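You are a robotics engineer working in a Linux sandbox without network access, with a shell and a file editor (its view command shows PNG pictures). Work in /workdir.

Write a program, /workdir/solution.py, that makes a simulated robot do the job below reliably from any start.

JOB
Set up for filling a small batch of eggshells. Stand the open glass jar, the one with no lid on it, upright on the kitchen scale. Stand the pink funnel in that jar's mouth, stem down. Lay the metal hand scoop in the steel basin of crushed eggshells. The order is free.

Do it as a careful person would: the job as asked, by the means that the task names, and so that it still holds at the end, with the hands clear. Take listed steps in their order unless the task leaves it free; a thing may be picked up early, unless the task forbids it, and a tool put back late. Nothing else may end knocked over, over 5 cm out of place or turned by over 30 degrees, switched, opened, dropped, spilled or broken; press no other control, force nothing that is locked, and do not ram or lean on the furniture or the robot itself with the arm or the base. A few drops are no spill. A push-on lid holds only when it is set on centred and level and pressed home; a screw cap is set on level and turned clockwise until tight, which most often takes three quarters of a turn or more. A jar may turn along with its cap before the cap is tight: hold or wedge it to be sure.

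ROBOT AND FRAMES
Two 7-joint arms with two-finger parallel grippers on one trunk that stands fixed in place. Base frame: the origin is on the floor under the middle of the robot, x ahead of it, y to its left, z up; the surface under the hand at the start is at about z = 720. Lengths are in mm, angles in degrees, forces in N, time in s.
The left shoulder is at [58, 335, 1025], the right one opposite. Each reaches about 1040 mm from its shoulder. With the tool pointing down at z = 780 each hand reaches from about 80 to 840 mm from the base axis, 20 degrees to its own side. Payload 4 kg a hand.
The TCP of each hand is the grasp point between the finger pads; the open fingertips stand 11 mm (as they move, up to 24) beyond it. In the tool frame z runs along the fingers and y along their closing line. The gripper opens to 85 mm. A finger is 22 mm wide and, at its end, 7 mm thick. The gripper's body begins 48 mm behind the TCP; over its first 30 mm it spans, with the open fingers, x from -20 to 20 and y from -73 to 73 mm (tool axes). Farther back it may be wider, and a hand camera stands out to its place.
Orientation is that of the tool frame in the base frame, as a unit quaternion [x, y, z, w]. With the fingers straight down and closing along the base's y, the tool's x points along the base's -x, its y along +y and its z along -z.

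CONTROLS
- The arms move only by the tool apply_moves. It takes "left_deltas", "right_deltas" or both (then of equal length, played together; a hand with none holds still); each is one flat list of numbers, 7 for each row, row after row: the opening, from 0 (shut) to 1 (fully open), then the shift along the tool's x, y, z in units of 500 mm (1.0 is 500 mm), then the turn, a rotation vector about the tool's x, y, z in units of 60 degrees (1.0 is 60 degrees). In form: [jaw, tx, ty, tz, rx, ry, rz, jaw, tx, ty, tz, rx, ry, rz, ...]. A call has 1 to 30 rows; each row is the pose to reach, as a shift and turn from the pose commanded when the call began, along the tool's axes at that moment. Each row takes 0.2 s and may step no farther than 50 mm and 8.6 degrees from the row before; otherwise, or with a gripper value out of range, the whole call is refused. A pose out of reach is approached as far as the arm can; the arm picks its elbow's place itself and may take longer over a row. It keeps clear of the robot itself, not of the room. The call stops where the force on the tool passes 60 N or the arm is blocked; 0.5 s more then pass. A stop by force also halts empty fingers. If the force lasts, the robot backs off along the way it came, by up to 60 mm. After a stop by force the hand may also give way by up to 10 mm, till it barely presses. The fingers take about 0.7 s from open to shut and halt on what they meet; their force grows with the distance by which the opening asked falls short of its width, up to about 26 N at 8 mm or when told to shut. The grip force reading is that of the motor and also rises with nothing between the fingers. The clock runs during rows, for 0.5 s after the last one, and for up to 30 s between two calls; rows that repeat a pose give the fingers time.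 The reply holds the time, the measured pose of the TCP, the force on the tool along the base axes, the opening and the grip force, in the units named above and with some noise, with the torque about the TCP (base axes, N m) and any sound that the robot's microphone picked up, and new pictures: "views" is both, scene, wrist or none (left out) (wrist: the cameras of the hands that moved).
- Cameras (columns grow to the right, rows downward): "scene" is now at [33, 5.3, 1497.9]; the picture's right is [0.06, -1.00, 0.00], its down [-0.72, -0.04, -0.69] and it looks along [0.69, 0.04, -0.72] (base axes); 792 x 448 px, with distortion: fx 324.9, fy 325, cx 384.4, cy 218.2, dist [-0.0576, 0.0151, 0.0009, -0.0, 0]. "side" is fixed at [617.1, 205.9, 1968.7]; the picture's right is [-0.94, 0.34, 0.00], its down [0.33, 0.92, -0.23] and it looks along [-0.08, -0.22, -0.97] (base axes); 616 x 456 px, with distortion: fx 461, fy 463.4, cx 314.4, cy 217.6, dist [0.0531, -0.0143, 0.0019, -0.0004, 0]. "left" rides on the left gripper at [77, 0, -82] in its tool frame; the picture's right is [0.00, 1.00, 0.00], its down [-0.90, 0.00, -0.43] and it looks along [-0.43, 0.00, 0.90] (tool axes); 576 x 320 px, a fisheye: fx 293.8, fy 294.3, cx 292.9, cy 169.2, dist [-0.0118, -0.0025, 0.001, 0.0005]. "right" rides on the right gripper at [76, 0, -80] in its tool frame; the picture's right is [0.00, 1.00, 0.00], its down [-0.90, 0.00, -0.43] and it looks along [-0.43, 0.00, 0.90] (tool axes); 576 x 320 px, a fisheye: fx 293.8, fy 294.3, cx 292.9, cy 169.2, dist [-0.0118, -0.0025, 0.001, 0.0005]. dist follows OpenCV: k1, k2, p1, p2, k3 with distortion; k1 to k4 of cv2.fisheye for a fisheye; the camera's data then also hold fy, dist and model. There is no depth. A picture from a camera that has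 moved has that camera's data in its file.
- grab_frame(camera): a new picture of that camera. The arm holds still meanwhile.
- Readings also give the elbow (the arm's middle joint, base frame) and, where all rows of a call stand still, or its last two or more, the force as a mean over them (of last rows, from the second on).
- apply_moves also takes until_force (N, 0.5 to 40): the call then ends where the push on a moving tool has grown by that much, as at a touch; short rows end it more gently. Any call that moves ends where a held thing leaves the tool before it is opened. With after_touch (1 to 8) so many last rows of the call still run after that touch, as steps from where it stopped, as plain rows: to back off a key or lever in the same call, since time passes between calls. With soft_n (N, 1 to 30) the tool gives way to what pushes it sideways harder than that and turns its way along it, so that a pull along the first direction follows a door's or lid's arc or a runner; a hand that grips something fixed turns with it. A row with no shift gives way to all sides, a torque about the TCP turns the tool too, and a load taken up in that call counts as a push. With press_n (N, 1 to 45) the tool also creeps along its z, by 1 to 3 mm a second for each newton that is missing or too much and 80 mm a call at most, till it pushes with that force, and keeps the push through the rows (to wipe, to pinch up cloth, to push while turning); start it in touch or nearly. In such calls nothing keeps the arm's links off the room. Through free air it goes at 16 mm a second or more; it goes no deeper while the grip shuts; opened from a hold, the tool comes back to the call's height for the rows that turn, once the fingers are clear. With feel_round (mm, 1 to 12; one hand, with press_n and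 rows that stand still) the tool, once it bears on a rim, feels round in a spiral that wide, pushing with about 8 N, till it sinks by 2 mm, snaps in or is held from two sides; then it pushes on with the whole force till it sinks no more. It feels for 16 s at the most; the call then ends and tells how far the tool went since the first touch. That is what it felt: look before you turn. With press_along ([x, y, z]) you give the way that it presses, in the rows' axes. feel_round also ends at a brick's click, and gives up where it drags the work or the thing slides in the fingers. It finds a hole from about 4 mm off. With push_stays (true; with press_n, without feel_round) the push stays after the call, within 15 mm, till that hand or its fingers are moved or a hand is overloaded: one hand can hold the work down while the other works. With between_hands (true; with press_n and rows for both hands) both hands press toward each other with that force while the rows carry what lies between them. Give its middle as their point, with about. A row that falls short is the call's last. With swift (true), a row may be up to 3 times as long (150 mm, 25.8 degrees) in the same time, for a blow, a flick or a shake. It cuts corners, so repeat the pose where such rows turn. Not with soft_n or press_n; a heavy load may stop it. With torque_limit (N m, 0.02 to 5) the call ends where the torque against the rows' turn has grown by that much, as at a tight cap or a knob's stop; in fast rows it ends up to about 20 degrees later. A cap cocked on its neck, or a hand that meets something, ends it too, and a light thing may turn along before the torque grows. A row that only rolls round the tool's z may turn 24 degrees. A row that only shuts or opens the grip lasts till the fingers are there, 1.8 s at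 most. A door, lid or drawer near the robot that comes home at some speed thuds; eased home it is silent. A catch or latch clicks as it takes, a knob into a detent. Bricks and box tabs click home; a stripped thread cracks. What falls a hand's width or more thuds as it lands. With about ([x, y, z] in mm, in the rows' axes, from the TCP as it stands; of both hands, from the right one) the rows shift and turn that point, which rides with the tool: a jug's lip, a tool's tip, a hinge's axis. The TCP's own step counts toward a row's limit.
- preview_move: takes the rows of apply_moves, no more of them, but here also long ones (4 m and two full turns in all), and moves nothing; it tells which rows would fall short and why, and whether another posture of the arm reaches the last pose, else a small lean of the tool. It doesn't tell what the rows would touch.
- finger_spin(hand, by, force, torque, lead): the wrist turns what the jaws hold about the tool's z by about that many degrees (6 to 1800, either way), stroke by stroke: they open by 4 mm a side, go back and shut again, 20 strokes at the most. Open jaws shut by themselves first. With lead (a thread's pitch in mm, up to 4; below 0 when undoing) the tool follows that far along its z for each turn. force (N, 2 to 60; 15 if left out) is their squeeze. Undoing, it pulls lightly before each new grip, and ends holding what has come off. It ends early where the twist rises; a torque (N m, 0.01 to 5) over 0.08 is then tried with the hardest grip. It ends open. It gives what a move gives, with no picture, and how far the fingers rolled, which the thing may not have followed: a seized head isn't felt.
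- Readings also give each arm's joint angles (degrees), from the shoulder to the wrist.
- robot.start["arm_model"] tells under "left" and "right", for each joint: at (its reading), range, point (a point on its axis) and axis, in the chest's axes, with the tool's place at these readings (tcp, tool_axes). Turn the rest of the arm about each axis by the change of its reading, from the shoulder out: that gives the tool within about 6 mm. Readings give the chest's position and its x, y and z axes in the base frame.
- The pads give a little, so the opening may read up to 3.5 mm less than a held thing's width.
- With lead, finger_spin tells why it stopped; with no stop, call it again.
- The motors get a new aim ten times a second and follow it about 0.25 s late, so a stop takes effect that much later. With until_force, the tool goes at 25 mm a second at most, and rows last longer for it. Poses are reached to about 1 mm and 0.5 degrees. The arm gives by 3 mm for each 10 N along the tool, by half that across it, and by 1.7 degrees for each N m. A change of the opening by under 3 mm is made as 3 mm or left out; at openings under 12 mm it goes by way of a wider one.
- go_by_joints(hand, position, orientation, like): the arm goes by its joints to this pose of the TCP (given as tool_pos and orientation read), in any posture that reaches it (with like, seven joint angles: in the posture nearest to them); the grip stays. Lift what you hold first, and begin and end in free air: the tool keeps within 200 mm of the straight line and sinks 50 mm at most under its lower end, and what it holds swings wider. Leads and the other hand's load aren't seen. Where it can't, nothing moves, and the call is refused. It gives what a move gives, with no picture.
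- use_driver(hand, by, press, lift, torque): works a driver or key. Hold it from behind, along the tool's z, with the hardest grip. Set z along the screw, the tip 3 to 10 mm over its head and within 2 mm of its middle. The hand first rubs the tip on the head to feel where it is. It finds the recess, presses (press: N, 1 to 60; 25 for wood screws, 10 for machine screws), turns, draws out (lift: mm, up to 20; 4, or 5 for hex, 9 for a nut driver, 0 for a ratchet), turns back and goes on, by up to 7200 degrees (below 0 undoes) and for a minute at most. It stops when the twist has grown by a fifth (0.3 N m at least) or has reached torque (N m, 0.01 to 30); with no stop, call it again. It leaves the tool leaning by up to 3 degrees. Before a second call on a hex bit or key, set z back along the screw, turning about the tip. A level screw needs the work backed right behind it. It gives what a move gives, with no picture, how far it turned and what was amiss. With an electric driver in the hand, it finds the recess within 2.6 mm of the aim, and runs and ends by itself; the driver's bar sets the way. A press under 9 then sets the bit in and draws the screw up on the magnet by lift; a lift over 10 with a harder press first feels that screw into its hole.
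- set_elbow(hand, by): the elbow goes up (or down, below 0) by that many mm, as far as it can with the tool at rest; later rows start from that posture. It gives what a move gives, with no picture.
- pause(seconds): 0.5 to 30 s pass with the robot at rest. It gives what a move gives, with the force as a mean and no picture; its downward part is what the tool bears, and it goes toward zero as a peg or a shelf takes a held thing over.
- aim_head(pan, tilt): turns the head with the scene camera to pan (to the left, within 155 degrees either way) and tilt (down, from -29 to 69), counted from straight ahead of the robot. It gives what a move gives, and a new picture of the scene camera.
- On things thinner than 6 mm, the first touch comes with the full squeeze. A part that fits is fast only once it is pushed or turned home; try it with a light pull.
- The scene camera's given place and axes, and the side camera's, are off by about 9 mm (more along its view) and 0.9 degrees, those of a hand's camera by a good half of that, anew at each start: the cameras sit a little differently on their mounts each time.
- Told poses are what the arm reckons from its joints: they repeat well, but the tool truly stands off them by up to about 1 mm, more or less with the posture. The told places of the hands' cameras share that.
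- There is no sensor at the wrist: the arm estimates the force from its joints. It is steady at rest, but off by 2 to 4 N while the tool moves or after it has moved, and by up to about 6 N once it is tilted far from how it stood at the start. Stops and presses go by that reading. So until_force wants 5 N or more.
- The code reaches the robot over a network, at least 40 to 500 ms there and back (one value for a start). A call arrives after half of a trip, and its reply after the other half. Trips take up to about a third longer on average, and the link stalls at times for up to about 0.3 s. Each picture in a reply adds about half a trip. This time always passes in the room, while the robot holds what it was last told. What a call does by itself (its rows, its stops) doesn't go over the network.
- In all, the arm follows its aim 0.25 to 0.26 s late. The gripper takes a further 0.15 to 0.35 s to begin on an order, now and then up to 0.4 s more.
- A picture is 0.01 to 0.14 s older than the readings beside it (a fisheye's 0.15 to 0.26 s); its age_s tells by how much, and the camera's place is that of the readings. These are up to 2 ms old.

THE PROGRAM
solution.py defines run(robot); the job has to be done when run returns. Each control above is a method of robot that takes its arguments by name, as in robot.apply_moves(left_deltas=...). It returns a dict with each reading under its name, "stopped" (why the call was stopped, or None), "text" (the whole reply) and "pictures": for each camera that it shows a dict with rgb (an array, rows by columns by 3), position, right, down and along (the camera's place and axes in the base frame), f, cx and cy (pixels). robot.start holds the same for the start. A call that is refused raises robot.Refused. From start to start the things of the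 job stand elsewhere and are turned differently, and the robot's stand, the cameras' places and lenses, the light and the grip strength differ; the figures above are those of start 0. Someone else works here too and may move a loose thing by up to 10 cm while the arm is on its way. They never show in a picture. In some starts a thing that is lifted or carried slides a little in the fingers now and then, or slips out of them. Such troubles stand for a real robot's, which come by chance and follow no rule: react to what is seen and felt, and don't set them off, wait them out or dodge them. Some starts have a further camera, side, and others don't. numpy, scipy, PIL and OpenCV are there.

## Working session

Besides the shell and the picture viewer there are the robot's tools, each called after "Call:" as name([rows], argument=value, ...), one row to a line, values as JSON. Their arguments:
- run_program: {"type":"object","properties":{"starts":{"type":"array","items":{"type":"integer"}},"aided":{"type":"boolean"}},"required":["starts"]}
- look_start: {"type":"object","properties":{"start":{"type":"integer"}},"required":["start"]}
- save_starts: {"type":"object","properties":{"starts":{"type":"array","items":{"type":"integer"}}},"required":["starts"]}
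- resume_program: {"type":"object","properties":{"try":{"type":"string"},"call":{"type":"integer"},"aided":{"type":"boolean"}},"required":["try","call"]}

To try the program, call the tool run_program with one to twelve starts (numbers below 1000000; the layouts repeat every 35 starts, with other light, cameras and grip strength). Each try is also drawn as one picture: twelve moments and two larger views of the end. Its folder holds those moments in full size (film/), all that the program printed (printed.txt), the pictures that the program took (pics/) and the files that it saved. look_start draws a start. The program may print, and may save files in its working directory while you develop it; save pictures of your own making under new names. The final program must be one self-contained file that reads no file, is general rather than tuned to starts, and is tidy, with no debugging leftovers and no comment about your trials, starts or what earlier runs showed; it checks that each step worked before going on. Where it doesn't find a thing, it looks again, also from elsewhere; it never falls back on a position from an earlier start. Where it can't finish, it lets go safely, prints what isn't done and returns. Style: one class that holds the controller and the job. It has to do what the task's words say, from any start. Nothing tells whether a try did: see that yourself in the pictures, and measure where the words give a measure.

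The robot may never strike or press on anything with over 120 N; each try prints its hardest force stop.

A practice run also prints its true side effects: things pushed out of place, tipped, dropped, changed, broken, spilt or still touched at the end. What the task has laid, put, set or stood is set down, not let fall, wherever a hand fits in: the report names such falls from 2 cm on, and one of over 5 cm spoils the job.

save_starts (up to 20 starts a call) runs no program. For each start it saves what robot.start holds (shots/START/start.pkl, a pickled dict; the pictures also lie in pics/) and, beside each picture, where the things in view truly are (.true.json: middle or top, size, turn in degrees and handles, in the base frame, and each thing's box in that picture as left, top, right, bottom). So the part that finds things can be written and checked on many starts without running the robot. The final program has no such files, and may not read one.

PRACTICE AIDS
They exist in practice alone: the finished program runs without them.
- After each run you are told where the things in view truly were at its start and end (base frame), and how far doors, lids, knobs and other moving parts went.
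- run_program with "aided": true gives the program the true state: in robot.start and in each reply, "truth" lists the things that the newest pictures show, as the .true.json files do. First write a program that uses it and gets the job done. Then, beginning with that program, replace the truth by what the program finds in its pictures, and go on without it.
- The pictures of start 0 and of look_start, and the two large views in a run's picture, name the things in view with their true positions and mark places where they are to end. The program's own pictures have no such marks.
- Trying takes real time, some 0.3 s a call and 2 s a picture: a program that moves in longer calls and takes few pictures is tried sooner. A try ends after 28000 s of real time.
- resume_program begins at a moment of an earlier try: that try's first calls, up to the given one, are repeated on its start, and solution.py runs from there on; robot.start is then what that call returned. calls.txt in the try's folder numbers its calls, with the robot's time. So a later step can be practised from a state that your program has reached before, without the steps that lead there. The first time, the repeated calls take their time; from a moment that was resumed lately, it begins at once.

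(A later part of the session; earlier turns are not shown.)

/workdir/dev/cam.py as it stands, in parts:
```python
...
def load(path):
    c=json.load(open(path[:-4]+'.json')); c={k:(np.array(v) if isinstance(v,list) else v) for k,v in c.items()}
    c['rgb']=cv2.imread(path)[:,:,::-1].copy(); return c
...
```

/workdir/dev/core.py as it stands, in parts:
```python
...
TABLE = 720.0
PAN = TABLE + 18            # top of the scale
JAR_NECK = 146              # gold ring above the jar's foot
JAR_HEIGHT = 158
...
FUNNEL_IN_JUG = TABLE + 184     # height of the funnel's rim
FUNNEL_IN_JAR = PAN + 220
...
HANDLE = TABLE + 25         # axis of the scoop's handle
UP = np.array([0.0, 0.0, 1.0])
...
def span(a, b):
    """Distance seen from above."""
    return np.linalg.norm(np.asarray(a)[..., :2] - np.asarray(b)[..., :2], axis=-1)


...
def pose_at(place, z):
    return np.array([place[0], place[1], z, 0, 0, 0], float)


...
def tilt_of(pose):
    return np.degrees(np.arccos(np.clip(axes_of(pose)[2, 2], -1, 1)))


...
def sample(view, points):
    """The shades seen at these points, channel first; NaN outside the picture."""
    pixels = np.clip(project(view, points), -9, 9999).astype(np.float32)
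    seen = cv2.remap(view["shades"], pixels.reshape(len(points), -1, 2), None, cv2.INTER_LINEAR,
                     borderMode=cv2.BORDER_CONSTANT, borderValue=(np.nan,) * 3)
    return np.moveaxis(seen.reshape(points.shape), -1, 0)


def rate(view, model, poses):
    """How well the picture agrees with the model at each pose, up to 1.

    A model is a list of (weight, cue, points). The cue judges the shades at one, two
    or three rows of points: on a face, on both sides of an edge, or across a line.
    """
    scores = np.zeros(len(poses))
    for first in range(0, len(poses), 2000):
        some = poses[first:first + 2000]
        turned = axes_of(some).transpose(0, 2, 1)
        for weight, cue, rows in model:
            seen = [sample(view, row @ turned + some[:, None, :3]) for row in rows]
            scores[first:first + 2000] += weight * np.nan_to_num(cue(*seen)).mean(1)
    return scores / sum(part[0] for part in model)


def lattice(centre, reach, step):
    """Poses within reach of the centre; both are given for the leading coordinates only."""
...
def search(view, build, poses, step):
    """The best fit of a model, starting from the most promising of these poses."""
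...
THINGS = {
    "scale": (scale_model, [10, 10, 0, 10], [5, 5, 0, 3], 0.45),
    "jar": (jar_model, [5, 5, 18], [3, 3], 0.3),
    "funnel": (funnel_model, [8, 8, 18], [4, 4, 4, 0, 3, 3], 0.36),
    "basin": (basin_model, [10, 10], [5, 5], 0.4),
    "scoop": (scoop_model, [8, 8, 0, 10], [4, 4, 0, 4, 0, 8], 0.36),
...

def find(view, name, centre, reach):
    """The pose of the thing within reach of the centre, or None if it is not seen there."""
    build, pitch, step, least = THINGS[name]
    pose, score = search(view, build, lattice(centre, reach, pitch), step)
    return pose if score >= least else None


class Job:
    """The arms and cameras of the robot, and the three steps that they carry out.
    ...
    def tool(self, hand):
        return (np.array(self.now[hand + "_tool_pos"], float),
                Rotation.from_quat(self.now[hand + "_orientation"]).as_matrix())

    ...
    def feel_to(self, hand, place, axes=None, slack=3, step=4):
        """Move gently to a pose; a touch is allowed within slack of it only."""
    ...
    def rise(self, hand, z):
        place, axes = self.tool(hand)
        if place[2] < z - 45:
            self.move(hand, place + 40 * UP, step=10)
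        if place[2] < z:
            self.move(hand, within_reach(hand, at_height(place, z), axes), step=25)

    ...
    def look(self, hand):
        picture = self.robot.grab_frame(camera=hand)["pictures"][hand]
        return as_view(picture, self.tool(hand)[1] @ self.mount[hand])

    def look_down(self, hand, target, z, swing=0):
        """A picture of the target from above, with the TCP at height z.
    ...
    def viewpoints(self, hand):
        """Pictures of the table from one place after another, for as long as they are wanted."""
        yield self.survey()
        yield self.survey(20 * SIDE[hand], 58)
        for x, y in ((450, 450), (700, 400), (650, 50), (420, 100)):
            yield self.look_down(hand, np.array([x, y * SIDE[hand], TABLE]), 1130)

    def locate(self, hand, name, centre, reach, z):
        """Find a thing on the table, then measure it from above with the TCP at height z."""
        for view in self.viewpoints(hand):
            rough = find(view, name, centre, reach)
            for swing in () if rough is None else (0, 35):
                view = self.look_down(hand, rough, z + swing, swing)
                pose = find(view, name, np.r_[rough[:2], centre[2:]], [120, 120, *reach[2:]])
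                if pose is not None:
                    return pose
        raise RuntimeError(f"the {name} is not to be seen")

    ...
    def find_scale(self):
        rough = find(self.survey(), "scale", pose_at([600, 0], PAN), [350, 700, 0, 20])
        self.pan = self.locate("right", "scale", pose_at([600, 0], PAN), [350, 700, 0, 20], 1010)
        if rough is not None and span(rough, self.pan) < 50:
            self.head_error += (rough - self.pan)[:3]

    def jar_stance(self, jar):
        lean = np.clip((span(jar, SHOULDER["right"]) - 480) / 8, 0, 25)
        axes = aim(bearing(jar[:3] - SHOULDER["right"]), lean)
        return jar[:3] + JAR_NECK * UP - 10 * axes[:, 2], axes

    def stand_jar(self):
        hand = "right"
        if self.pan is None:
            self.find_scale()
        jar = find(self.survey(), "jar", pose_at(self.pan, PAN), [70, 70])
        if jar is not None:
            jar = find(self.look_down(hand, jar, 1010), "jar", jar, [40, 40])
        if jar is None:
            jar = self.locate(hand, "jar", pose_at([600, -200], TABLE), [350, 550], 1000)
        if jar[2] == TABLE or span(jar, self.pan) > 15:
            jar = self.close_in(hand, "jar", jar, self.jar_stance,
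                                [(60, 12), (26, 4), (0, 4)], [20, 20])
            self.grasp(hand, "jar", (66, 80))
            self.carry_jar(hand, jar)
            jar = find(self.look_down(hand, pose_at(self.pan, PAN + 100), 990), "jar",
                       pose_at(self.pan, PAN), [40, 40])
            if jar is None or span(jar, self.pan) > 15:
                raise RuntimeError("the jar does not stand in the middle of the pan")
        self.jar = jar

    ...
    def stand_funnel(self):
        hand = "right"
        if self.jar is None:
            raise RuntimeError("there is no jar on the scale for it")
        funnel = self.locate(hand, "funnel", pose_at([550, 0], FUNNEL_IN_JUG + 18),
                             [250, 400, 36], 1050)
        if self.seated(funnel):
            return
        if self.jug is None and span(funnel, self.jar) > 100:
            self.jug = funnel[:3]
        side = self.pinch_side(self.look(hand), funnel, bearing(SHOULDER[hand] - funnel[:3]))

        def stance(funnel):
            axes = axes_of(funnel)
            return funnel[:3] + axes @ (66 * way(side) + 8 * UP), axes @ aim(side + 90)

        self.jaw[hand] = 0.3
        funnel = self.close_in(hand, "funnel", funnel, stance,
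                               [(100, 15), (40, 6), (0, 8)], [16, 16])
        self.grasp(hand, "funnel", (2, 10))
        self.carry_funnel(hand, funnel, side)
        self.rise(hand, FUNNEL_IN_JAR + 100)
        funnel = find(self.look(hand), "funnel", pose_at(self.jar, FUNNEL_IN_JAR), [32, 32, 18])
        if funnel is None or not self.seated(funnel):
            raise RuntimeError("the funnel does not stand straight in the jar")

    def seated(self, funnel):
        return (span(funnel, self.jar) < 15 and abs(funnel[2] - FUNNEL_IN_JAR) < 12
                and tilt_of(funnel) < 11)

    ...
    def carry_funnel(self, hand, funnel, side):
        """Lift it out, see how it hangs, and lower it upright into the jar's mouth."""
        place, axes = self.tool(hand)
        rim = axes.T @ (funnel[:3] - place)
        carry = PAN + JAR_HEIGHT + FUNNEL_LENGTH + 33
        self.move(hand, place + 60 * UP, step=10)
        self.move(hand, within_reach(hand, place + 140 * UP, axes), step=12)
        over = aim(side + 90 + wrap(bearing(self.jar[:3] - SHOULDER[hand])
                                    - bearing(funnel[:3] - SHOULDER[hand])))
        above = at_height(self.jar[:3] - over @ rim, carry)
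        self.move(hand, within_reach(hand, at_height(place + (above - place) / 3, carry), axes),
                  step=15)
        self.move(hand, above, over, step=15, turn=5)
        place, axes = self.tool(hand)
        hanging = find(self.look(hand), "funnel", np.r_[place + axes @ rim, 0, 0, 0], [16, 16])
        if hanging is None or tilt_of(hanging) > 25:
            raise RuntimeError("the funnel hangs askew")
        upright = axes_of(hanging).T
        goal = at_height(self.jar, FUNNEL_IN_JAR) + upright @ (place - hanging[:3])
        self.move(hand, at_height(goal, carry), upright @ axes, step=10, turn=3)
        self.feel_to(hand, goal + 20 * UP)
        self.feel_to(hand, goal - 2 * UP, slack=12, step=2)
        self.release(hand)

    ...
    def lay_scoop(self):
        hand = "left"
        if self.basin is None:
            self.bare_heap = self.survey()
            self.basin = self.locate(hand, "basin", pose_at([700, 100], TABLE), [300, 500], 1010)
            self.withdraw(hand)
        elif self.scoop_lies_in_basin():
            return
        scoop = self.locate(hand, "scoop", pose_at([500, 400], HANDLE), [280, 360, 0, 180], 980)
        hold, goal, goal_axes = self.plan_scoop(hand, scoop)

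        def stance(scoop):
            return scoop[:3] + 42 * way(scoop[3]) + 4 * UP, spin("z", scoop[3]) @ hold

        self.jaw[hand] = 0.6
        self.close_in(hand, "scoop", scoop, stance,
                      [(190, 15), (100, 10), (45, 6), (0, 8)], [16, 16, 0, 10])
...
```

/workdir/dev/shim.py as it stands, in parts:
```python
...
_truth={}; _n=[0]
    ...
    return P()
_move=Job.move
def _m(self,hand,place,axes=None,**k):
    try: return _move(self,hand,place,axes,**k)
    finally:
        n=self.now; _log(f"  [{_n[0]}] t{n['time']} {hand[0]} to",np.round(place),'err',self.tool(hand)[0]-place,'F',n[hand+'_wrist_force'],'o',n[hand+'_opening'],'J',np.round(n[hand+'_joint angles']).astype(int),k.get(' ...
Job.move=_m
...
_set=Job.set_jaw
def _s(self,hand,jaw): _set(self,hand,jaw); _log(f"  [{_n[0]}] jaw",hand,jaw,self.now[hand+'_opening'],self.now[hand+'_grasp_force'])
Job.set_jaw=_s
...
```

Call:
run_program(starts=[0,19], aided=true)

```text
start 0: the program ran to its end; ended at 165 s after 83 calls; force stops 0; side effects: none; picture: runs/009_start0/film.png
truly, at the start (base frame, mm): strained jar middle [358.0, -185.0, 799.0], turned -4.0 degrees; kitchen scale pan top [598.0, -100.0, 738.0], turned -90.0 degrees; funnel middle [510.0, 108.0, 834.0], turned -90.0 degrees; hand scoop middle [448.0, 341.0, 741.0], turned -31.0 degrees; steel basin middle [800.0, 200.0, 773.0], turned -90.0 degrees; measuring jug middle [525.0, 120.0, 792.0], turned 0.0 degrees
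truly, at the end (base frame, mm): strained jar middle [603.0, -101.0, 817.0], turned -5.0 degrees; kitchen scale pan top [598.0, -100.0, 738.0], turned -90.0 degrees; funnel middle [599.0, -110.0, 887.0], turned -112.0 degrees; hand scoop middle [730.0, 246.0, 842.0], turned -125.0 degrees; steel basin middle [800.0, 200.0, 773.0], turned -90.0 degrees; lid middle [420.0, -460.0, 727.0], turned -90.0 degrees
truly, parts that move: kitchen scale tare button slides from 0 (shut) to 2 (open) mm: -0 at the start, -0 to -0 on the way, -0 at the end
Done.

start 19: the program ran to its end; ended at 194 s after 109 calls; force stops 0; side effects: none; picture: runs/009_start19/film.png
truly, at the start (base frame, mm): strained jar middle [658.0, -371.0, 799.0], turned -16.0 degrees; kitchen scale pan top [548.0, -100.0, 738.0], turned -90.0 degrees; funnel middle [460.0, 108.0, 834.0], turned -90.0 degrees; hand scoop middle [339.0, 332.0, 741.0], turned -146.0 degrees; steel basin middle [750.0, 200.0, 773.0], turned -90.0 degrees; measuring jug middle [475.0, 120.0, 792.0], turned 0.0 degrees; kitchen scale tare button middle [444.0, -155.0, 739.0], slid to -0.0 (shut 0.0, open 2.0); blue canister cap middle [758.0, -24.0, 907.0], turned -87.0 degrees; kitchen scale middle [530.0, -100.0, 729.0], turned -90.0 degrees
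truly, at the end (base frame, mm): strained jar middle [550.0, -101.0, 817.0], turned 11.0 degrees; kitchen scale pan top [548.0, -100.0, 738.0], turned -90.0 degrees; funnel middle [546.0, -110.0, 887.0], turned -116.0 degrees; hand scoop middle [339.0, 332.0, 741.0], turned -146.0 degrees; steel basin middle [750.0, 200.0, 773.0], turned -90.0 degrees; lid middle [370.0, -460.0, 727.0], turned -90.0 degrees
truly, parts that move: kitchen scale tare button slides from 0 (shut) to 2 (open) mm: -0 at the start, -0 to -0 on the way, -0 at the end
lay_scoop: the scoop is no longer where it was
lay_scoop: the scoop is no longer where it was
lay_scoop: the scoop is no longer where it was
lay_scoop: the scoop is no longer where it was
lay_scoop: the scoop is no longer where it was
Not done: the scoop is not in the basin
```

```bash
cd /workdir && cut -c1-190 runs/009_start0/dbg.txt; grep -A40 "FIND.*basin" runs/009_start19/dbg.txt | cut -c1-200 | sed -n 5,28p
```

```text
FIND [3] scale radi [ 589.4 -110.   738.    -0.8    0.     0. ] 0.77 [598.0, -100.0, 738.0] -90.0 None
FIND [4] scale radi [ 589.4 -110.   738.    -0.9    0.     0. ] 0.77 [598.0, -100.0, 738.0] -90.0 None
  [5] t22.4 r to [ 561. -122. 1010.] err [-2.1  1.8 -0. ] F [-0.4, 0.5, -1.9] o 85.2 J [  8  19 -19  97  10  40  -7]   
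FIND [6] scale fish [ 605.3 -100.9  738.     0.4    0.     0. ] 0.69 [598.0, -100.0, 738.0] -90.0 None
FIND [7] jar radi [656.8 -67.8 738.    0.    0.    0. ] 0.17 [358.0, -185.0, 799.0] -4.0 0
FIND [8] jar radi [ 366.5 -186.5  720.     0.     0.     0. ] 0.57 [358.0, -185.0, 799.0] -4.0 0
  [9] t27.1 r to [ 428. -156. 1000.] err [ 0.2 -0.2 -0.4] F [-1.2, 0.6, -0.4] o 85.2 J [  8  14 -21 101   6  61  -5]   
FIND [10] jar fish [ 363.4 -184.8  720.     0.     0.     0. ] 0.66 [358.0, -185.0, 799.0] -4.0 0
  [11] t29.3 r to [ 363. -185.  936.] err [-0.4 -0.4  0.1] F [-1.2, 1.5, 0.6] o 85.2 J [  8  13 -20 115   6  53  -6]   
FIND [12] jar fish [ 361.5 -185.   720.     0.     0.     0. ] 0.67 [358.0, -185.0, 799.0] -4.0 0
  [13] t32.0 r to [ 362. -185.  902.] err [ 0.1 -0.1  0. ] F [-0.2, 1.5, -0.6] o 85.2 J [ 10  16 -20 119   8  46  -7] 5  
FIND [14] jar fish [ 361.9 -184.4  720.     0.     0.     0. ] 0.65 [358.0, -185.0, 799.0] -4.0 0
  [15] t34.4 r to [ 362. -184.  876.] err [ 0.1  0.1 -0.4] F [-0.9, 0.4, 0.5] o 85.2 J [ 10  20 -19 121   9  41  -9] 5  
FIND [16] jar fish [ 361.9 -184.4  720.     0.     0.     0. ] 0.61 [358.0, -185.0, 799.0] -4.0 0
  [17] jaw right 0.0 74.4 24.4
  [18] t38.0 r to [ 362. -184.  917.] err [-0.4 -0.6 -0.8] F [-2.0, 1.1, -3.2] o 74.0 J [  9  15 -20 117   6  49  -6]   
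  [19] t41.4 r to [ 605. -100.  917.] err [-0.3  0.3 -0.9] F [-1.4, 1.3, -4.4] o 74.0 J [ 15  45 -16  64  12  72  -7]   
  [20] t44.1 r to [ 605. -100.  888.] err [ 0.4  0.4 14.2] F [-0.7, 0.8, -1.8] o 74.0 J [ 15  46 -16  65  12  70  -7] 5 stopped in row 10 (right hand): the force on the tool changed by as mu
  [21] jaw right 1.0 85.2 0.1
  [22] t47.6 r to [ 606. -100.  942.] err [-0.3  0.1  0.5] F [-1.1, 1.3, 0.6] o 85.2 J [ 15  44 -16  61  12  76  -6]   
  [23] t48.8 r to [ 606. -100.  970.] err [-0.3 -0.2 -0.2] F [-0.4, 0.2, 0.4] o 85.2 J [ 15  43 -16  58  11  80  -6]   
  [24] t50.4 r to [ 576. -114.  990.] err [0.6 0.2 0.4] F [-2.0, 0.7, 0.2] o 85.2 J [ 10  22 -18  96  12  38 -10]   
FIND [25] jar fish [ 606.5 -101.2  738.     0.     0.     0. ] 0.61 [602.0, -101.0, 817.0] -6.0 0
  [26] t51.9 r to [ 576. -114. 1008.] err [ 0.2  0.  -0.7] F [-0.4, 2.0, -0.8] o 85.2 J [ 10  21 -18  94  11  41  -9]   
  [27] t54.8 r to [ 330. -450. 1100.] err [-1.3 -0.3 -1.4] F [0.0, 0.8, -0.2] o 85.2 J [-18  -3   6  99   0  83   2]   
FIND [28] funnel radi [458.   99.5 982.    0.   10.5   2.2] 0.65 [510.0, 108.0, 834.0] -90.0 0
  [29] t60.1 r to [ 436.   75. 1050.] err [ 1.7 -0.2 -0.8] F [-1.0, 1.7, -0.2] o 85.2 J [ 22  21 -34  90  18  49 -14]   
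FIND [30] funnel fish [514.2 121.2 909.8   0.   -0.2  -0.8] 0.76 [510.0, 108.0, 834.0] -90.0 0
  [32] t64.7 r to [ 468.   75. 1018.] err [ 0.  -0.5 -0.1] F [-2.5, 1.3, 1.2] o 25.6 J [ 41  39 -10  56   7  86 -94]   
FIND [33] funnel fish [512.  118.  905.    0.   -1.1  -1.5] 0.76 [510.0, 108.0, 834.0] -90.0 0
  [34] t69.2 r to [465.  71. 953.] err [-0.1  0.9 -0.2] F [-0.5, 1.6, 1.1] o 25.6 J [ 40  40 -11  66   9  74 -96] 5  
FIND [35] funnel fish [512.2 119.2 906.5   0.    0.2  -2.4] 0.70 [510.0, 108.0, 834.0] -90.0 0
  [36] t72.2 r to [466.  73. 917.] err [-0.2 -0.2  0.6] F [-1.9, 1.3, 0.1] o 25.6 J [ 40  43 -10  67   9  72 -96] 5  
FIND [37] funnel fish [510.8 118.8 905.2   0.   -1.3  -1.9] 0.63 [510.0, 108.0, 834.0] -90.0 0
  [38] jaw right 0.0 5.2 23.5
  [39] t76.7 r to [466.  73. 978.] err [ 0.  -0.8 -1.6] F [-0.7, 1.5, -1.2] o 4.3 J [ 41  41 -10  60   8  82 -95]   
  [40] t78.9 r to [ 466.   73. 1058.] err [ 0.1 -0.4 -0.2] F [-1.4, 1.2, 0.0] o 4.3 J [ 42  40 -10  47   8  96 -94]   
  [41] t80.6 r to [ 492.    7. 1070.] err [0.4 0.3 0.3] F [-1.2, 1.4, -0.2] o 4.8 J [ 35  36  -9  52   7  94 -87]   
  [42] t83.4 r to [ 546. -127. 1070.] err [ 0.1 -0.7 -0.2] F [-1.6, 2.6, 0.2] o 4.8 J [ 20  31  -6  61   3  89 -91]   
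FIND [43] funnel fish [ 605.8  -98.1 1049.7    0.     4.9   -4.5] 0.61 [596.0, -113.0, 982.0] -114.0 4
  [44] t85.0 r to [ 545. -131. 1070.] err [-0.4  0.5  0. ] F [-0.8, 0.7, -0.7] o 4.8 J [ 17  25  -6  70   0  78 -90]   
  [46] t90.3 r to [ 545. -131.  991.] err [-0.   0.1  0.3] F [-0.8, 1.3, -0.4] o 4.8 J [ 17  27  -6  81   0  65 -89] 5  
  [47] t93.5 r to [ 545. -131.  969.] err [-0.4  0.4  0.6] F [-1.3, 1.3, 2.4] o 4.3 J [ 17  28  -6  84   0  61 -89] 5  
  [48] jaw right 0.3 25.9 0.0
  [49] t97.0 r to [ 545. -131. 1008.] err [-0.1 -0.1  0.5] F [-1.1, 1.6, 1.6] o 25.9 J [ 17  27  -6  79   0  68 -89]   
  [50] t98.2 r to [ 545. -131. 1058.] err [-0.3 -0.5  0. ] F [-1.2, 2.3, -0.7] o 25.9 J [ 17  25  -6  72   0  76 -89]   
FIND [51] funnel fish [ 608.2 -101.8  950.     0.     3.2    0.4] 0.69 [599.0, -110.0, 887.0] -112.0 3
  [52] t101.3 r to [ 330. -450. 1100.] err [-0.2  0.   1.3] F [-0.1, 3.1, 0.4] o 85.2 J [-17  -3   7  99   0  84   0]   
FIND [54] basin radi [807.8 194.4 720.    0.    0.    0. ] 0.73 [800.0, 200.0, 773.0] -90.0 0
  [55] t107.3 l to [ 777.  201. 1010.] err [ 0.2 -0.7 -0.8] F [0.5, -2.1, -2.0] o 85.2 J [  1  45 -22  54  20  59  -9]   
FIND [56] basin fish [801.6 204.1 720.    0.    0.    0. ] 0.58 [800.0, 200.0, 773.0] -90.0 0
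  [57] t111.2 l to [ 330.  450. 1100.] err [-1.5  0.  -2.5] F [-1.5, -1.7, -0.2] o 85.2 J [-32  -2  -7  99  -1  83   2]   
FIND [58] scoop radi [464.8 343.2 745.  -31.2   0.   17.5] 0.75 [448.0, 341.0, 741.0] -31.0 0
  [59] t115.8 l to [497. 345. 980.] err [ 0.7  1.1 -0.1] F [-1.8, -0.4, -0.7] o 85.2 J [-19  17 -21 102   8  54  -7]   
FIND [60] scoop fish [446.5 344.  745.  -32.2   0.   11. ] 0.63 [448.0, 341.0, 741.0] -31.0 0
  [61] t118.6 l to [482. 322. 939.] err [ 1.2 -0.2  0.1] F [-0.5, -1.4, 0.1] o 51.1 J [-12  30 -26  91  17  72  14]   
FIND [62] scoop fish [447.  345.5 745.  -30.5   0.   11.5] 0.72 [448.0, 341.0, 741.0] -31.0 0
  [64] t124.8 l to [483. 324. 849.] err [ 0.4  0.4 -0.6] F [-1.1, 0.5, 1.4] o 51.1 J [-11  38 -22  97  20  59  10] 5  
FIND [65] scoop fish [445.8 345.5 745.  -30.2   0.   10.5] 0.74 [448.0, 341.0, 741.0] -31.0 0
  [66] t128.6 l to [482. 324. 794.] err [-0.  -0.8  0.4] F [-0.8, -0.9, 3.2] o 51.1 J [ -9  43 -20 100  23  50   7] 5  
FIND [67] scoop fish [445.2 346.5 745.  -30.5   0.    9.5] 0.72 [448.0, 341.0, 741.0] -31.0 0
  [68] t131.9 l to [481. 325. 749.] err [0.2 0.6 0.1] F [-1.2, -1.6, -0.9] o 51.1 J [ -8  48 -19 102  26  45   4] 5  
FIND [69] scoop fish [446.8 347.5 745.  -33.    0.    1.5] 0.44 [448.0, 341.0, 741.0] -31.0 0
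  [70] jaw left 0.0 18.0 26.2
  [71] t135.7 l to [482. 326. 779.] err [-0.4 -0.5 -0.1] F [0.4, 1.0, -2.4] o 18.0 J [ -9  44 -20 101  24  49   6]   
  [72] t138.0 l to [482. 326. 925.] err [ 0.6 -0.7 -0.2] F [-0.3, 0.0, -0.8] o 18.0 J [-12  31 -24  92  17  70  13]   
  [73] t142.4 l to [597. 271. 925.] err [-0.6 -0.2 -0.7] F [-1.9, 0.2, -2.5] o 18.0 J [-14  42 -46  82  42  69  90]   
  [74] t144.5 l to [712. 216. 895.] err [-0.6  0.2 -0.1] F [-1.3, 1.2, -0.7] o 18.0 J [  0  58 -41  52  45  79  97]   
  [75] t146.9 l to [712. 216. 865.] err [ 0.2 -0.3  0.6] F [-2.0, 0.0, 0.7] o 18.0 J [  0  60 -40  54  45  75  96] 5  
  [76] t151.1 l to [712. 216. 796.] err [ 0.8 -1.4 42.4] F [-2.4, -0.8, 4.6] o 17.6 J [  0  61 -39  56  46  72  94] 5 stopped in row 18 (left hand): the force on the tool changed by as muc 
  [77] jaw left 0.5 42.4 0.1
  [78] t155.0 l to [713. 215. 879.] err [ 0.2  1.2 -2.1] F [-1.6, 0.2, -2.3] o 42.4 J [  0  59 -40  53  45  77  96]   
  [79] t157.0 l to [ 713.  215. 1008.] err [-0.2  0.1  0.4] F [-1.3, -1.1, -1.4] o 42.4 J [  4  54 -40  35  42  94 105]   
  [81] t162.7 l to [ 330.  450. 1100.] err [ 1.1 -0.1  0.1] F [-0.3, -0.6, 1.8] o 85.2 J [-39  -2 -15  98   0  83   2]   
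  [83] t164.8 l to [ 330.  450. 1100.] err [-0.2  0.3  0.3] F [1.5, 0.2, -0.1] o 85.2 J [-40  -2 -14  98  -1  84   2]   
mount {'left': array([ 6.9,  0.4, -5.2]), 'right': array([  4.9,  -1.2, -14.8])} head [-15.9  -9.1   0. ] time 164.8
FIND [59] scoop radi [ 341.   335.   745.  -145.5    0.     9. ] 0.72 [339.0, 332.0, 741.0] -146.0 0
  [60] t118.2 l to [392. 334. 980.] err [ 0.2  0.5 -1. ] F [-1.0, -1.1, 0.2] o 85.2 J [-15   5 -15 115   2  55  -2]   
FIND [61] scoop fish [ 340.  331.  745. -146.    0.    9.] 0.71 [339.0, 332.0, 741.0] -146.0 0
  [62] t121.4 l to [305. 308. 939.] err [0.2 0.7 0.7] F [0.4, -0.6, 0.4] o 51.2 J [-14  10 -11 120  -6  63 -28]   
FIND [63] scoop fish [ 322.5  318.   745.  -146.     0.   -21. ] 0.40 [339.0, 332.0, 741.0] -146.0 0
  [64] t123.2 l to [305. 308. 980.] err [0.2 0.2 0.2] F [-0.6, -0.7, -2.4] o 51.2 J [-14   7 -11 115  -7  72 -28]   
  [65] t124.4 l to [ 305.  308. 1008.] err [-0.1 -0.1  0.5] F [-0.3, -1.2, -2.6] o 51.2 J [-15   4 -11 112  -7  77 -28]   
  [66] t126.2 l to [ 330.  450. 1100.] err [ 0.9  0.8 -0.9] F [0.9, -1.6, -0.2] o 85.2 J [-24  -2   0  99   0  83   2]   
FIND [68] scoop radi [ 341.   335.   745.  -145.5    0.     9. ] 0.72 [339.0, 332.0, 741.0] -146.0 0
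  [69] t131.6 l to [392. 334. 980.] err [-1.3 -0.8 -0.1] F [-2.1, -2.3, 0.7] o 85.2 J [-12   5 -12 115   1  55   0]   
FIND [70] scoop fish [ 342.2  331.   745.  -146.2    0.    10.5] 0.71 [339.0, 332.0, 741.0] -146.0 0
  [71] t134.5 l to [307. 308. 939.] err [ 0.4 -0.1  0.3] F [0.9, -0.8, 0.7] o 51.2 J [-14  10 -12 119  -6  63 -27]   
FIND [72] scoop fish [ 325.   318.5  745.  -146.5    0.   -18.5] 0.41 [339.0, 332.0, 741.0] -146.0 0
  [73] t136.3 l to [308. 308. 979.] err [ 0.7  0.1 -0.3] F [-0.8, -0.6, -1.1] o 51.2 J [-15   7 -11 115  -7  71 -28]   
  [74] t137.5 l to [ 308.  308. 1008.] err [-0.4  0.   0.2] F [-1.7, -1.0, -1.2] o 51.2 J [-15   5 -11 111  -7  77 -28]   
  [75] t139.3 l to [ 330.  450. 1100.] err [-0.3  0.4 -0.2] F [-1.6, -1.3, 0.6] o 85.2 J [-25  -2   0  99   0  84   1]   
FIND [77] scoop radi [ 341.   335.   745.  -145.5    0.     9. ] 0.72 [339.0, 332.0, 741.0] -146.0 0
  [78] t144.8 l to [392. 334. 980.] err [ 0.1  0.1 -0. ] F [0.5, -0.8, -0.1] o 85.2 J [-12   5 -12 115   1  55  -1]   
FIND [79] scoop fish [ 341.5  331.   745.  -146.2    0.    10.5] 0.71 [339.0, 332.0, 741.0] -146.0 0
  [80] t148.0 l to [307. 308. 939.] err [ 0.3  0.  -0.2] F [0.5, -0.2, 1.6] o 51.2 J [-12  10  -9 120  -7  63 -27]   
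FIND [81] scoop fish [ 342.   330.8  745.  -145.8    0.    12.5] 0.40 [339.0, 332.0, 741.0] -146.0 0
  [83] t154.2 l to [307. 307. 849.] err [-0.5  0.1 -0.5] F [-0.1, 0.2, 0.0] o 51.2 J [-12  22 -10 128  -6  44 -27] 5  
FIND [84] scoop fish [ 340.2  329.8  745.  -147.2    0.     5. ] 0.50 [339.0, 332.0, 741.0] -146.0 0
  [85] t158.0 l to [305. 307. 794.] err [ 0.3 -0.4  0. ] F [-0.6, -0.4, -0.3] o 51.2 J [-11  30 -10 131  -5  32 -26] 5  
```

```bash
cd /workdir && python3 - <<'EOF'
s=open('dev/core.py').read()
def rep(a,b):
    global s
    assert s.count(a)==1,(a,s.count(a)); s=s.replace(a,b)
rep("""            seen = [sample(view, row @ turned + some[:, None, :3]) for row in rows]
            scores[first:first + 2000] += weight * np.nan_to_num(cue(*seen)).mean(1)
""","""            marks = cue(*(sample(view, row @ turned + some[:, None, :3]) for row in rows))
            in_view = np.maximum(np.isfinite(marks).sum(1), 0.6 * marks.shape[1])
            scores[first:first + 2000] += weight * np.nansum(marks, 1) / in_view
""")
rep("JAR_NECK = 146 ","JAR_NECK = 144 ")
rep('''    "jar": (jar_model, [5, 5, 18], [3, 3], 0.3),
    "funnel": (funnel_model, [8, 8, 18], [4, 4, 4, 0, 3, 3], 0.36),
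''','''    "jar": (jar_model, [5, 5], [3, 3], 0.3),
    "funnel": (funnel_model, [8, 8], [4, 4, 0, 0, 3, 3], 0.42),
    "hanging funnel": (funnel_model, [8, 8], [4, 4, 4, 0, 3, 3], 0.36),
''')
rep('''def find(view, name, centre, reach):
    """The pose of the thing within reach of the centre, or None if it is not seen there."""
    build, pitch, step, least = THINGS[name]
    pose, score = search(view, build, lattice(centre, reach, pitch), step)
''','''def find(view, name, centres, reach):
    """The pose of the thing within reach of one of the centres, or None if it is not there."""
    build, pitch, step, least = THINGS[name]
    poses = np.concatenate([lattice(centre, reach, pitch) for centre in np.atleast_2d(centres)])
    pose, score = search(view, build, poses, step)
''')
rep('''    def locate(self, hand, name, centre, reach, z):
        """Find a thing on the table, then measure it from above with the TCP at height z."""
        for view in self.viewpoints(hand):
            rough = find(view, name, centre, reach)
            for swing in () if rough is None else (0, 35):
                view = self.look_down(hand, rough, z + swing, swing)
                pose = find(view, name, np.r_[rough[:2], centre[2:]], [120, 120, *reach[2:]])
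''','''    def locate(self, hand, name, middle, heights, reach, z):
        """Find a thing at one of these heights, then measure it with the TCP above it at z."""
        for view in self.viewpoints(hand):
            rough = find(view, name, [pose_at(middle, height) for height in heights], reach)
            for swing in () if rough is None else (0, 35):
                pose = find(self.look_down(hand, rough, z + swing, swing), name,
                            [pose_at(rough, height) for height in heights],
                            [120, 120, *reach[2:]])
''')
rep('''"scale", pose_at([600, 0], PAN), [350, 700, 0, 20], 1010)''','''"scale", [600, 0], [PAN], [350, 700, 0, 20], 1010)''')
rep('''"jar", pose_at([600, -200], TABLE), [350, 550], 1000)''','''"jar", [600, -200], [TABLE], [350, 550], 1000)''')
rep("return jar[:3] + JAR_NECK * UP - 10 * axes[:, 2], axes","return jar[:3] + JAR_NECK * UP - 12 * axes[:, 2], axes")
rep('''            jar = find(self.look_down(hand, pose_at(self.pan, PAN + 100), 990), "jar",
                       pose_at(self.pan, PAN), [40, 40])
''','''            self.rise(hand, PAN + JAR_HEIGHT + 35)
            jar = find(self.look(hand), "jar", pose_at(self.pan, PAN), [30, 30])
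''')
rep('''"funnel", pose_at([550, 0], FUNNEL_IN_JUG + 18),
                             [250, 400, 36], 1050)''','''"funnel", [550, 0], [FUNNEL_IN_JUG, FUNNEL_IN_JAR],
                             [250, 400], 1050)''')
rep("pose_at(self.jar, FUNNEL_IN_JAR), [32, 32, 18])","pose_at(self.jar, FUNNEL_IN_JAR), [32, 32])")
rep('''        return (span(funnel, self.jar) < 15 and abs(funnel[2] - FUNNEL_IN_JAR) < 12
                and tilt_of(funnel) < 11)''','''        return span(funnel, self.jar) < 15 and funnel[2] == FUNNEL_IN_JAR and tilt_of(funnel) < 11''')
rep('''hanging = find(self.look(hand), "funnel", np.r_[place + axes @ rim, 0, 0, 0], [16, 16])''','''hanging = find(self.look(hand), "hanging funnel", np.r_[place + axes @ rim, 0, 0, 0],
                       [16, 16])''')
rep("self.feel_to(hand, goal - 2 * UP, slack=12, step=2)","self.feel_to(hand, goal, slack=12, step=2)")
rep('''"basin", pose_at([700, 100], TABLE), [300, 500], 1010)''','''"basin", [700, 100], [TABLE], [300, 500], 1010)''')
rep('''"scoop", pose_at([500, 400], HANDLE), [280, 360, 0, 180], 980)''','''"scoop", [500, 400], [HANDLE], [280, 360, 0, 180], 980)''')
open('dev/core.py','w').write(s)
s=open('dev/shim.py').read()
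rep("""(n['stopped'] or '')[:70],n.get('sound') or '')""","""(n['stopped'] or '')[:70],n.get('sound') or '',*_held(self,hand))""")
rep("_move=Job.move","""def _held(self,hand):
    L=self.load[hand]; t=L and _truth.get({'jar':'strained jar','scoop':'hand scoop'}.get(L['name'],L['name']))
    return ['HELD',np.array(t['centre'])-self.tool(hand)[0],t['tilt'],t['foot_top_z'][0]] if t else []
_move=Job.move""")
rep("self.now[hand+'_grasp_force'])","self.now[hand+'_grasp_force'],*_held(self,hand))")
open('dev/shim.py','w').write(s)
EOF
cat dev/core.py dev/shim.py > solution.py; python3 -c "import solution" && rm -f dbg.txt
```

```text
(no output)
```

Call:
run_program(starts=[0,19,21,24,29,15,1,7], aided=true)

```text
start 0: the program ran to its end; ended at 174 s after 93 calls; force stops 0; side effects: none; picture: runs/010_start0/film.png
truly, at the start (base frame, mm): strained jar middle [358.0, -185.0, 799.0], turned -4.0 degrees; kitchen scale pan top [598.0, -100.0, 738.0], turned -90.0 degrees; funnel middle [510.0, 108.0, 834.0], turned -90.0 degrees; hand scoop middle [448.0, 341.0, 741.0], turned -31.0 degrees; steel basin middle [800.0, 200.0, 773.0], turned -90.0 degrees; measuring jug middle [525.0, 120.0, 792.0], turned 0.0 degrees
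truly, at the end (base frame, mm): strained jar middle [604.0, -101.0, 817.0], turned 8.0 degrees; kitchen scale pan top [598.0, -100.0, 738.0], turned -90.0 degrees; funnel middle [599.0, -111.0, 888.0], turned -118.0 degrees; hand scoop middle [725.0, 252.0, 845.0], turned -128.0 degrees; steel basin middle [800.0, 200.0, 773.0], turned -90.0 degrees; lid middle [420.0, -460.0, 727.0], turned -90.0 degrees
truly, parts that move: kitchen scale tare button slides from 0 (shut) to 2 (open) mm: -0 at the start, -0 to -0 on the way, -0 at the end
stand_jar: the jar is no longer where it was
Done.

start 19: the program ran to its end; ended at 259 s after 139 calls; force stops 0; side effects: none; picture: runs/010_start19/film.png
truly, at the start (base frame, mm): strained jar middle [658.0, -371.0, 799.0], turned -16.0 degrees; kitchen scale pan top [548.0, -100.0, 738.0], turned -90.0 degrees; funnel middle [460.0, 108.0, 834.0], turned -90.0 degrees; hand scoop middle [339.0, 332.0, 741.0], turned -146.0 degrees; steel basin middle [750.0, 200.0, 773.0], turned -90.0 degrees; measuring jug middle [475.0, 120.0, 792.0], turned 0.0 degrees; kitchen scale tare button middle [444.0, -155.0, 739.0], slid to -0.0 (shut 0.0, open 2.0); blue canister cap middle [758.0, -24.0, 907.0], turned -87.0 degrees; kitchen scale middle [530.0, -100.0, 729.0], turned -90.0 degrees
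truly, at the end (base frame, mm): strained jar middle [550.0, -103.0, 817.0], turned 11.0 degrees; kitchen scale pan top [548.0, -100.0, 738.0], turned -90.0 degrees; funnel middle [546.0, -114.0, 888.0], turned -114.0 degrees; hand scoop middle [333.0, 334.0, 741.0], turned -148.0 degrees; steel basin middle [750.0, 200.0, 773.0], turned -90.0 degrees; lid middle [370.0, -460.0, 727.0], turned -90.0 degrees
truly, parts that move: kitchen scale tare button slides from 0 (shut) to 2 (open) mm: -0 at the start, -0 to -0 on the way, -0 at the end
lay_scoop: the scoop slipped from the fingers
lay_scoop: the scoop is no longer where it was
lay_scoop: the scoop is no longer where it was
lay_scoop: the scoop is no longer where it was
lay_scoop: the scoop is no longer where it was
Not done: the scoop is not in the basin

start 21: the program ran to its end; ended at 216 s after 95 calls; force stops 0; side effects: none; picture: runs/010_start21/film.png
truly, at the start (base frame, mm): strained jar middle [720.0, -342.0, 799.0], turned -77.0 degrees; kitchen scale pan top [598.0, -150.0, 738.0], turned -90.0 degrees; funnel middle [510.0, 58.0, 834.0], turned -90.0 degrees; hand scoop middle [401.0, 416.0, 741.0], turned -121.0 degrees; steel basin middle [800.0, 150.0, 773.0], turned -90.0 degrees; measuring jug middle [525.0, 70.0, 792.0], turned 0.0 degrees
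truly, at the end (base frame, mm): strained jar middle [598.0, -152.0, 817.0], turned -57.0 degrees; kitchen scale pan top [598.0, -150.0, 738.0], turned -90.0 degrees; funnel middle [595.0, -163.0, 888.0], turned -111.0 degrees; hand scoop middle [726.0, 181.0, 836.0], turned 76.0 degrees; steel basin middle [800.0, 150.0, 773.0], turned -90.0 degrees; lid middle [420.0, -510.0, 727.0], turned -90.0 degrees
truly, parts that move: kitchen scale tare button slides from 0 (shut) to 2 (open) mm: -0 at the start, -0 to -0 on the way, -0 at the end
stand_funnel: the funnel is no longer where it was
Done.

start 24: the program ran to its end; ended at 263 s after 137 calls; force stops 0; side effects: none; picture: runs/010_start24/film.png
truly, at the start (base frame, mm): strained jar middle [709.0, -256.0, 799.0], turned 142.0 degrees; kitchen scale pan top [548.0, -50.0, 738.0], turned -90.0 degrees; funnel middle [460.0, 158.0, 834.0], turned -90.0 degrees; hand scoop middle [370.0, 476.0, 741.0], turned 13.0 degrees; steel basin middle [750.0, 250.0, 773.0], turned -90.0 degrees; kitchen scale tare button middle [444.0, -105.0, 739.0], slid to -0.0 (shut 0.0, open 2.0); measuring jug middle [475.0, 170.0, 792.0], turned 0.0 degrees; kitchen scale middle [530.0, -50.0, 729.0], turned -90.0 degrees; blue canister cap middle [758.0, 26.0, 907.0], turned -87.0 degrees; plastic canister middle [762.0, -50.0, 819.0], turned -87.0 degrees
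truly, at the end (base frame, mm): strained jar middle [550.0, -49.0, 817.0], turned 166.0 degrees; kitchen scale pan top [548.0, -50.0, 738.0], turned -90.0 degrees; funnel middle [460.0, 158.0, 834.0], turned -90.0 degrees; hand scoop middle [664.0, 273.0, 842.0], turned 79.0 degrees; steel basin middle [750.0, 250.0, 773.0], turned -90.0 degrees; lid middle [370.0, -410.0, 727.0], turned -90.0 degrees; measuring jug middle [475.0, 170.0, 792.0], turned 0.0 degrees
truly, parts that move: kitchen scale tare button slides from 0 (shut) to 2 (open) mm: -0 at the start, -0 to -0 on the way, -0 at the end
stand_jar: the jar slipped from the fingers
stand_funnel: the funnel is no longer where it was
stand_funnel: the funnel is no longer where it was
stand_funnel: the funnel is no longer where it was
stand_funnel: the funnel is no longer where it was
stand_funnel: the funnel is no longer where it was
lay_scoop: the scoop slipped from the fingers
Not done: the funnel is not in the jar

start 29: the program ran to its end; ended at 243 s after 129 calls; force stops 0; side effects: none; picture: runs/010_start29/film.png
truly, at the start (base frame, mm): strained jar middle [335.0, -194.0, 799.0], turned -164.0 degrees; kitchen scale pan top [548.0, -50.0, 738.0], turned -90.0 degrees; funnel middle [460.0, 158.0, 834.0], turned -90.0 degrees; hand scoop middle [352.0, 552.0, 741.0], turned -174.0 degrees; steel basin middle [750.0, 250.0, 773.0], turned -90.0 degrees; kitchen scale tare button middle [444.0, -105.0, 739.0], slid to -0.0 (shut 0.0, open 2.0); blue canister cap middle [758.0, 26.0, 907.0], turned -87.0 degrees; kitchen scale middle [530.0, -50.0, 729.0], turned -90.0 degrees; measuring jug middle [475.0, 170.0, 792.0], turned 0.0 degrees; plastic canister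 middle [762.0, -50.0, 819.0], turned -87.0 degrees
truly, at the end (base frame, mm): strained jar middle [555.0, -48.0, 817.0], turned -162.0 degrees; kitchen scale pan top [548.0, -50.0, 738.0], turned -90.0 degrees; funnel middle [552.0, -54.0, 887.0], turned -116.0 degrees; hand scoop middle [352.0, 552.0, 741.0], turned -174.0 degrees; steel basin middle [750.0, 250.0, 773.0], turned -90.0 degrees; lid middle [370.0, -410.0, 727.0], turned -90.0 degrees; measuring jug middle [476.0, 169.0, 792.0], turned -2.0 degrees
truly, parts that move: kitchen scale tare button slides from 0 (shut) to 2 (open) mm: -0 at the start, -0 to -0 on the way, -0 at the end
lay_scoop: the scoop is no longer where it was
lay_scoop: the scoop is no longer where it was
lay_scoop: the scoop is no longer where it was
lay_scoop: the scoop is no longer where it was
lay_scoop: the scoop is no longer where it was
Not done: the scoop is not in the basin

start 15: the program ran to its end; ended at 276 s after 122 calls; force stops 0; side effects: none; picture: runs/010_start15/film.png
truly, at the start (base frame, mm): strained jar middle [318.0, -202.0, 799.0], turned 109.0 degrees; kitchen scale pan top [548.0, -50.0, 738.0], turned -90.0 degrees; funnel middle [460.0, 158.0, 834.0], turned -90.0 degrees; hand scoop middle [369.0, 470.0, 741.0], turned -100.0 degrees; steel basin middle [750.0, 250.0, 773.0], turned -90.0 degrees; measuring jug middle [475.0, 170.0, 792.0], turned 0.0 degrees; kitchen scale tare button middle [444.0, -105.0, 739.0], slid to -0.0 (shut 0.0, open 2.0)
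truly, at the end (base frame, mm): strained jar middle [550.0, -51.0, 817.0], turned 109.0 degrees; kitchen scale pan top [548.0, -50.0, 738.0], turned -90.0 degrees; funnel middle [549.0, -57.0, 887.0], turned -116.0 degrees; hand scoop middle [675.0, 267.0, 838.0], turned 80.0 degrees; steel basin middle [750.0, 250.0, 773.0], turned -90.0 degrees; lid middle [370.0, -410.0, 727.0], turned -90.0 degrees; measuring jug middle [475.0, 168.0, 792.0], turned -2.0 degrees
truly, parts that move: kitchen scale tare button slides from 0 (shut) to 2 (open) mm: -0 at the start, -0 to -0 on the way, -0 at the end
stand_funnel: something is in the way of the right hand
Done.

start 1: the program ran to its end; ended at 191 s after 84 calls; force stops 0; side effects: jug was pushed out of place; picture: runs/010_start1/film.png
truly, at the start (base frame, mm): strained jar middle [652.0, -264.0, 799.0], turned 105.0 degrees; kitchen scale pan top [598.0, -100.0, 738.0], turned -90.0 degrees; funnel middle [510.0, 108.0, 834.0], turned -90.0 degrees; hand scoop middle [363.0, 206.0, 741.0], turned -78.0 degrees; steel basin middle [800.0, 200.0, 773.0], turned -90.0 degrees; measuring jug middle [525.0, 120.0, 792.0], turned 0.0 degrees
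truly, at the end (base frame, mm): strained jar middle [597.0, -96.0, 817.0], turned 122.0 degrees; kitchen scale pan top [598.0, -100.0, 738.0], turned -90.0 degrees; funnel middle [596.0, -104.0, 887.0], turned -111.0 degrees; hand scoop middle [727.0, 223.0, 838.0], turned 76.0 degrees; steel basin middle [800.0, 200.0, 773.0], turned -90.0 degrees; lid middle [420.0, -460.0, 727.0], turned -90.0 degrees
truly, parts that move: kitchen scale tare button slides from 0 (shut) to 2 (open) mm: -0 at the start, -0 to -0 on the way, -0 at the end
Done.

start 7: the program ran to its end; ended at 264 s after 129 calls; force stops 0; side effects: none; picture: runs/010_start7/film.png
truly, at the start (base frame, mm): strained jar middle [549.0, -522.0, 799.0], turned -153.0 degrees; kitchen scale pan top [548.0, -150.0, 738.0], turned -90.0 degrees; funnel middle [460.0, 58.0, 834.0], turned -90.0 degrees; hand scoop middle [359.0, 325.0, 741.0], turned 123.0 degrees; steel basin middle [750.0, 150.0, 773.0], turned -90.0 degrees; measuring jug middle [475.0, 70.0, 792.0], turned 0.0 degrees; kitchen scale tare button middle [444.0, -205.0, 739.0], slid to -0.0 (shut 0.0, open 2.0); kitchen scale middle [530.0, -150.0, 729.0], turned -90.0 degrees; blue canister cap middle [758.0, -74.0, 907.0], turned -87.0 degrees
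truly, at the end (base frame, mm): strained jar middle [550.0, -153.0, 817.0], turned -113.0 degrees; kitchen scale pan top [548.0, -150.0, 738.0], turned -90.0 degrees; funnel middle [546.0, -165.0, 888.0], turned -114.0 degrees; hand scoop middle [359.0, 325.0, 741.0], turned 123.0 degrees; steel basin middle [750.0, 150.0, 773.0], turned -90.0 degrees; lid middle [370.0, -510.0, 727.0], turned -90.0 degrees
truly, parts that move: kitchen scale tare button slides from 0 (shut) to 2 (open) mm: -0 at the start, -0 to -0 on the way, -0 at the end
lay_scoop: the scoop is no longer where it was
lay_scoop: the scoop is no longer where it was
lay_scoop: the scoop is no longer where it was
lay_scoop: the scoop is no longer where it was
lay_scoop: the scoop is no longer where it was
Not done: the scoop is not in the basin
```

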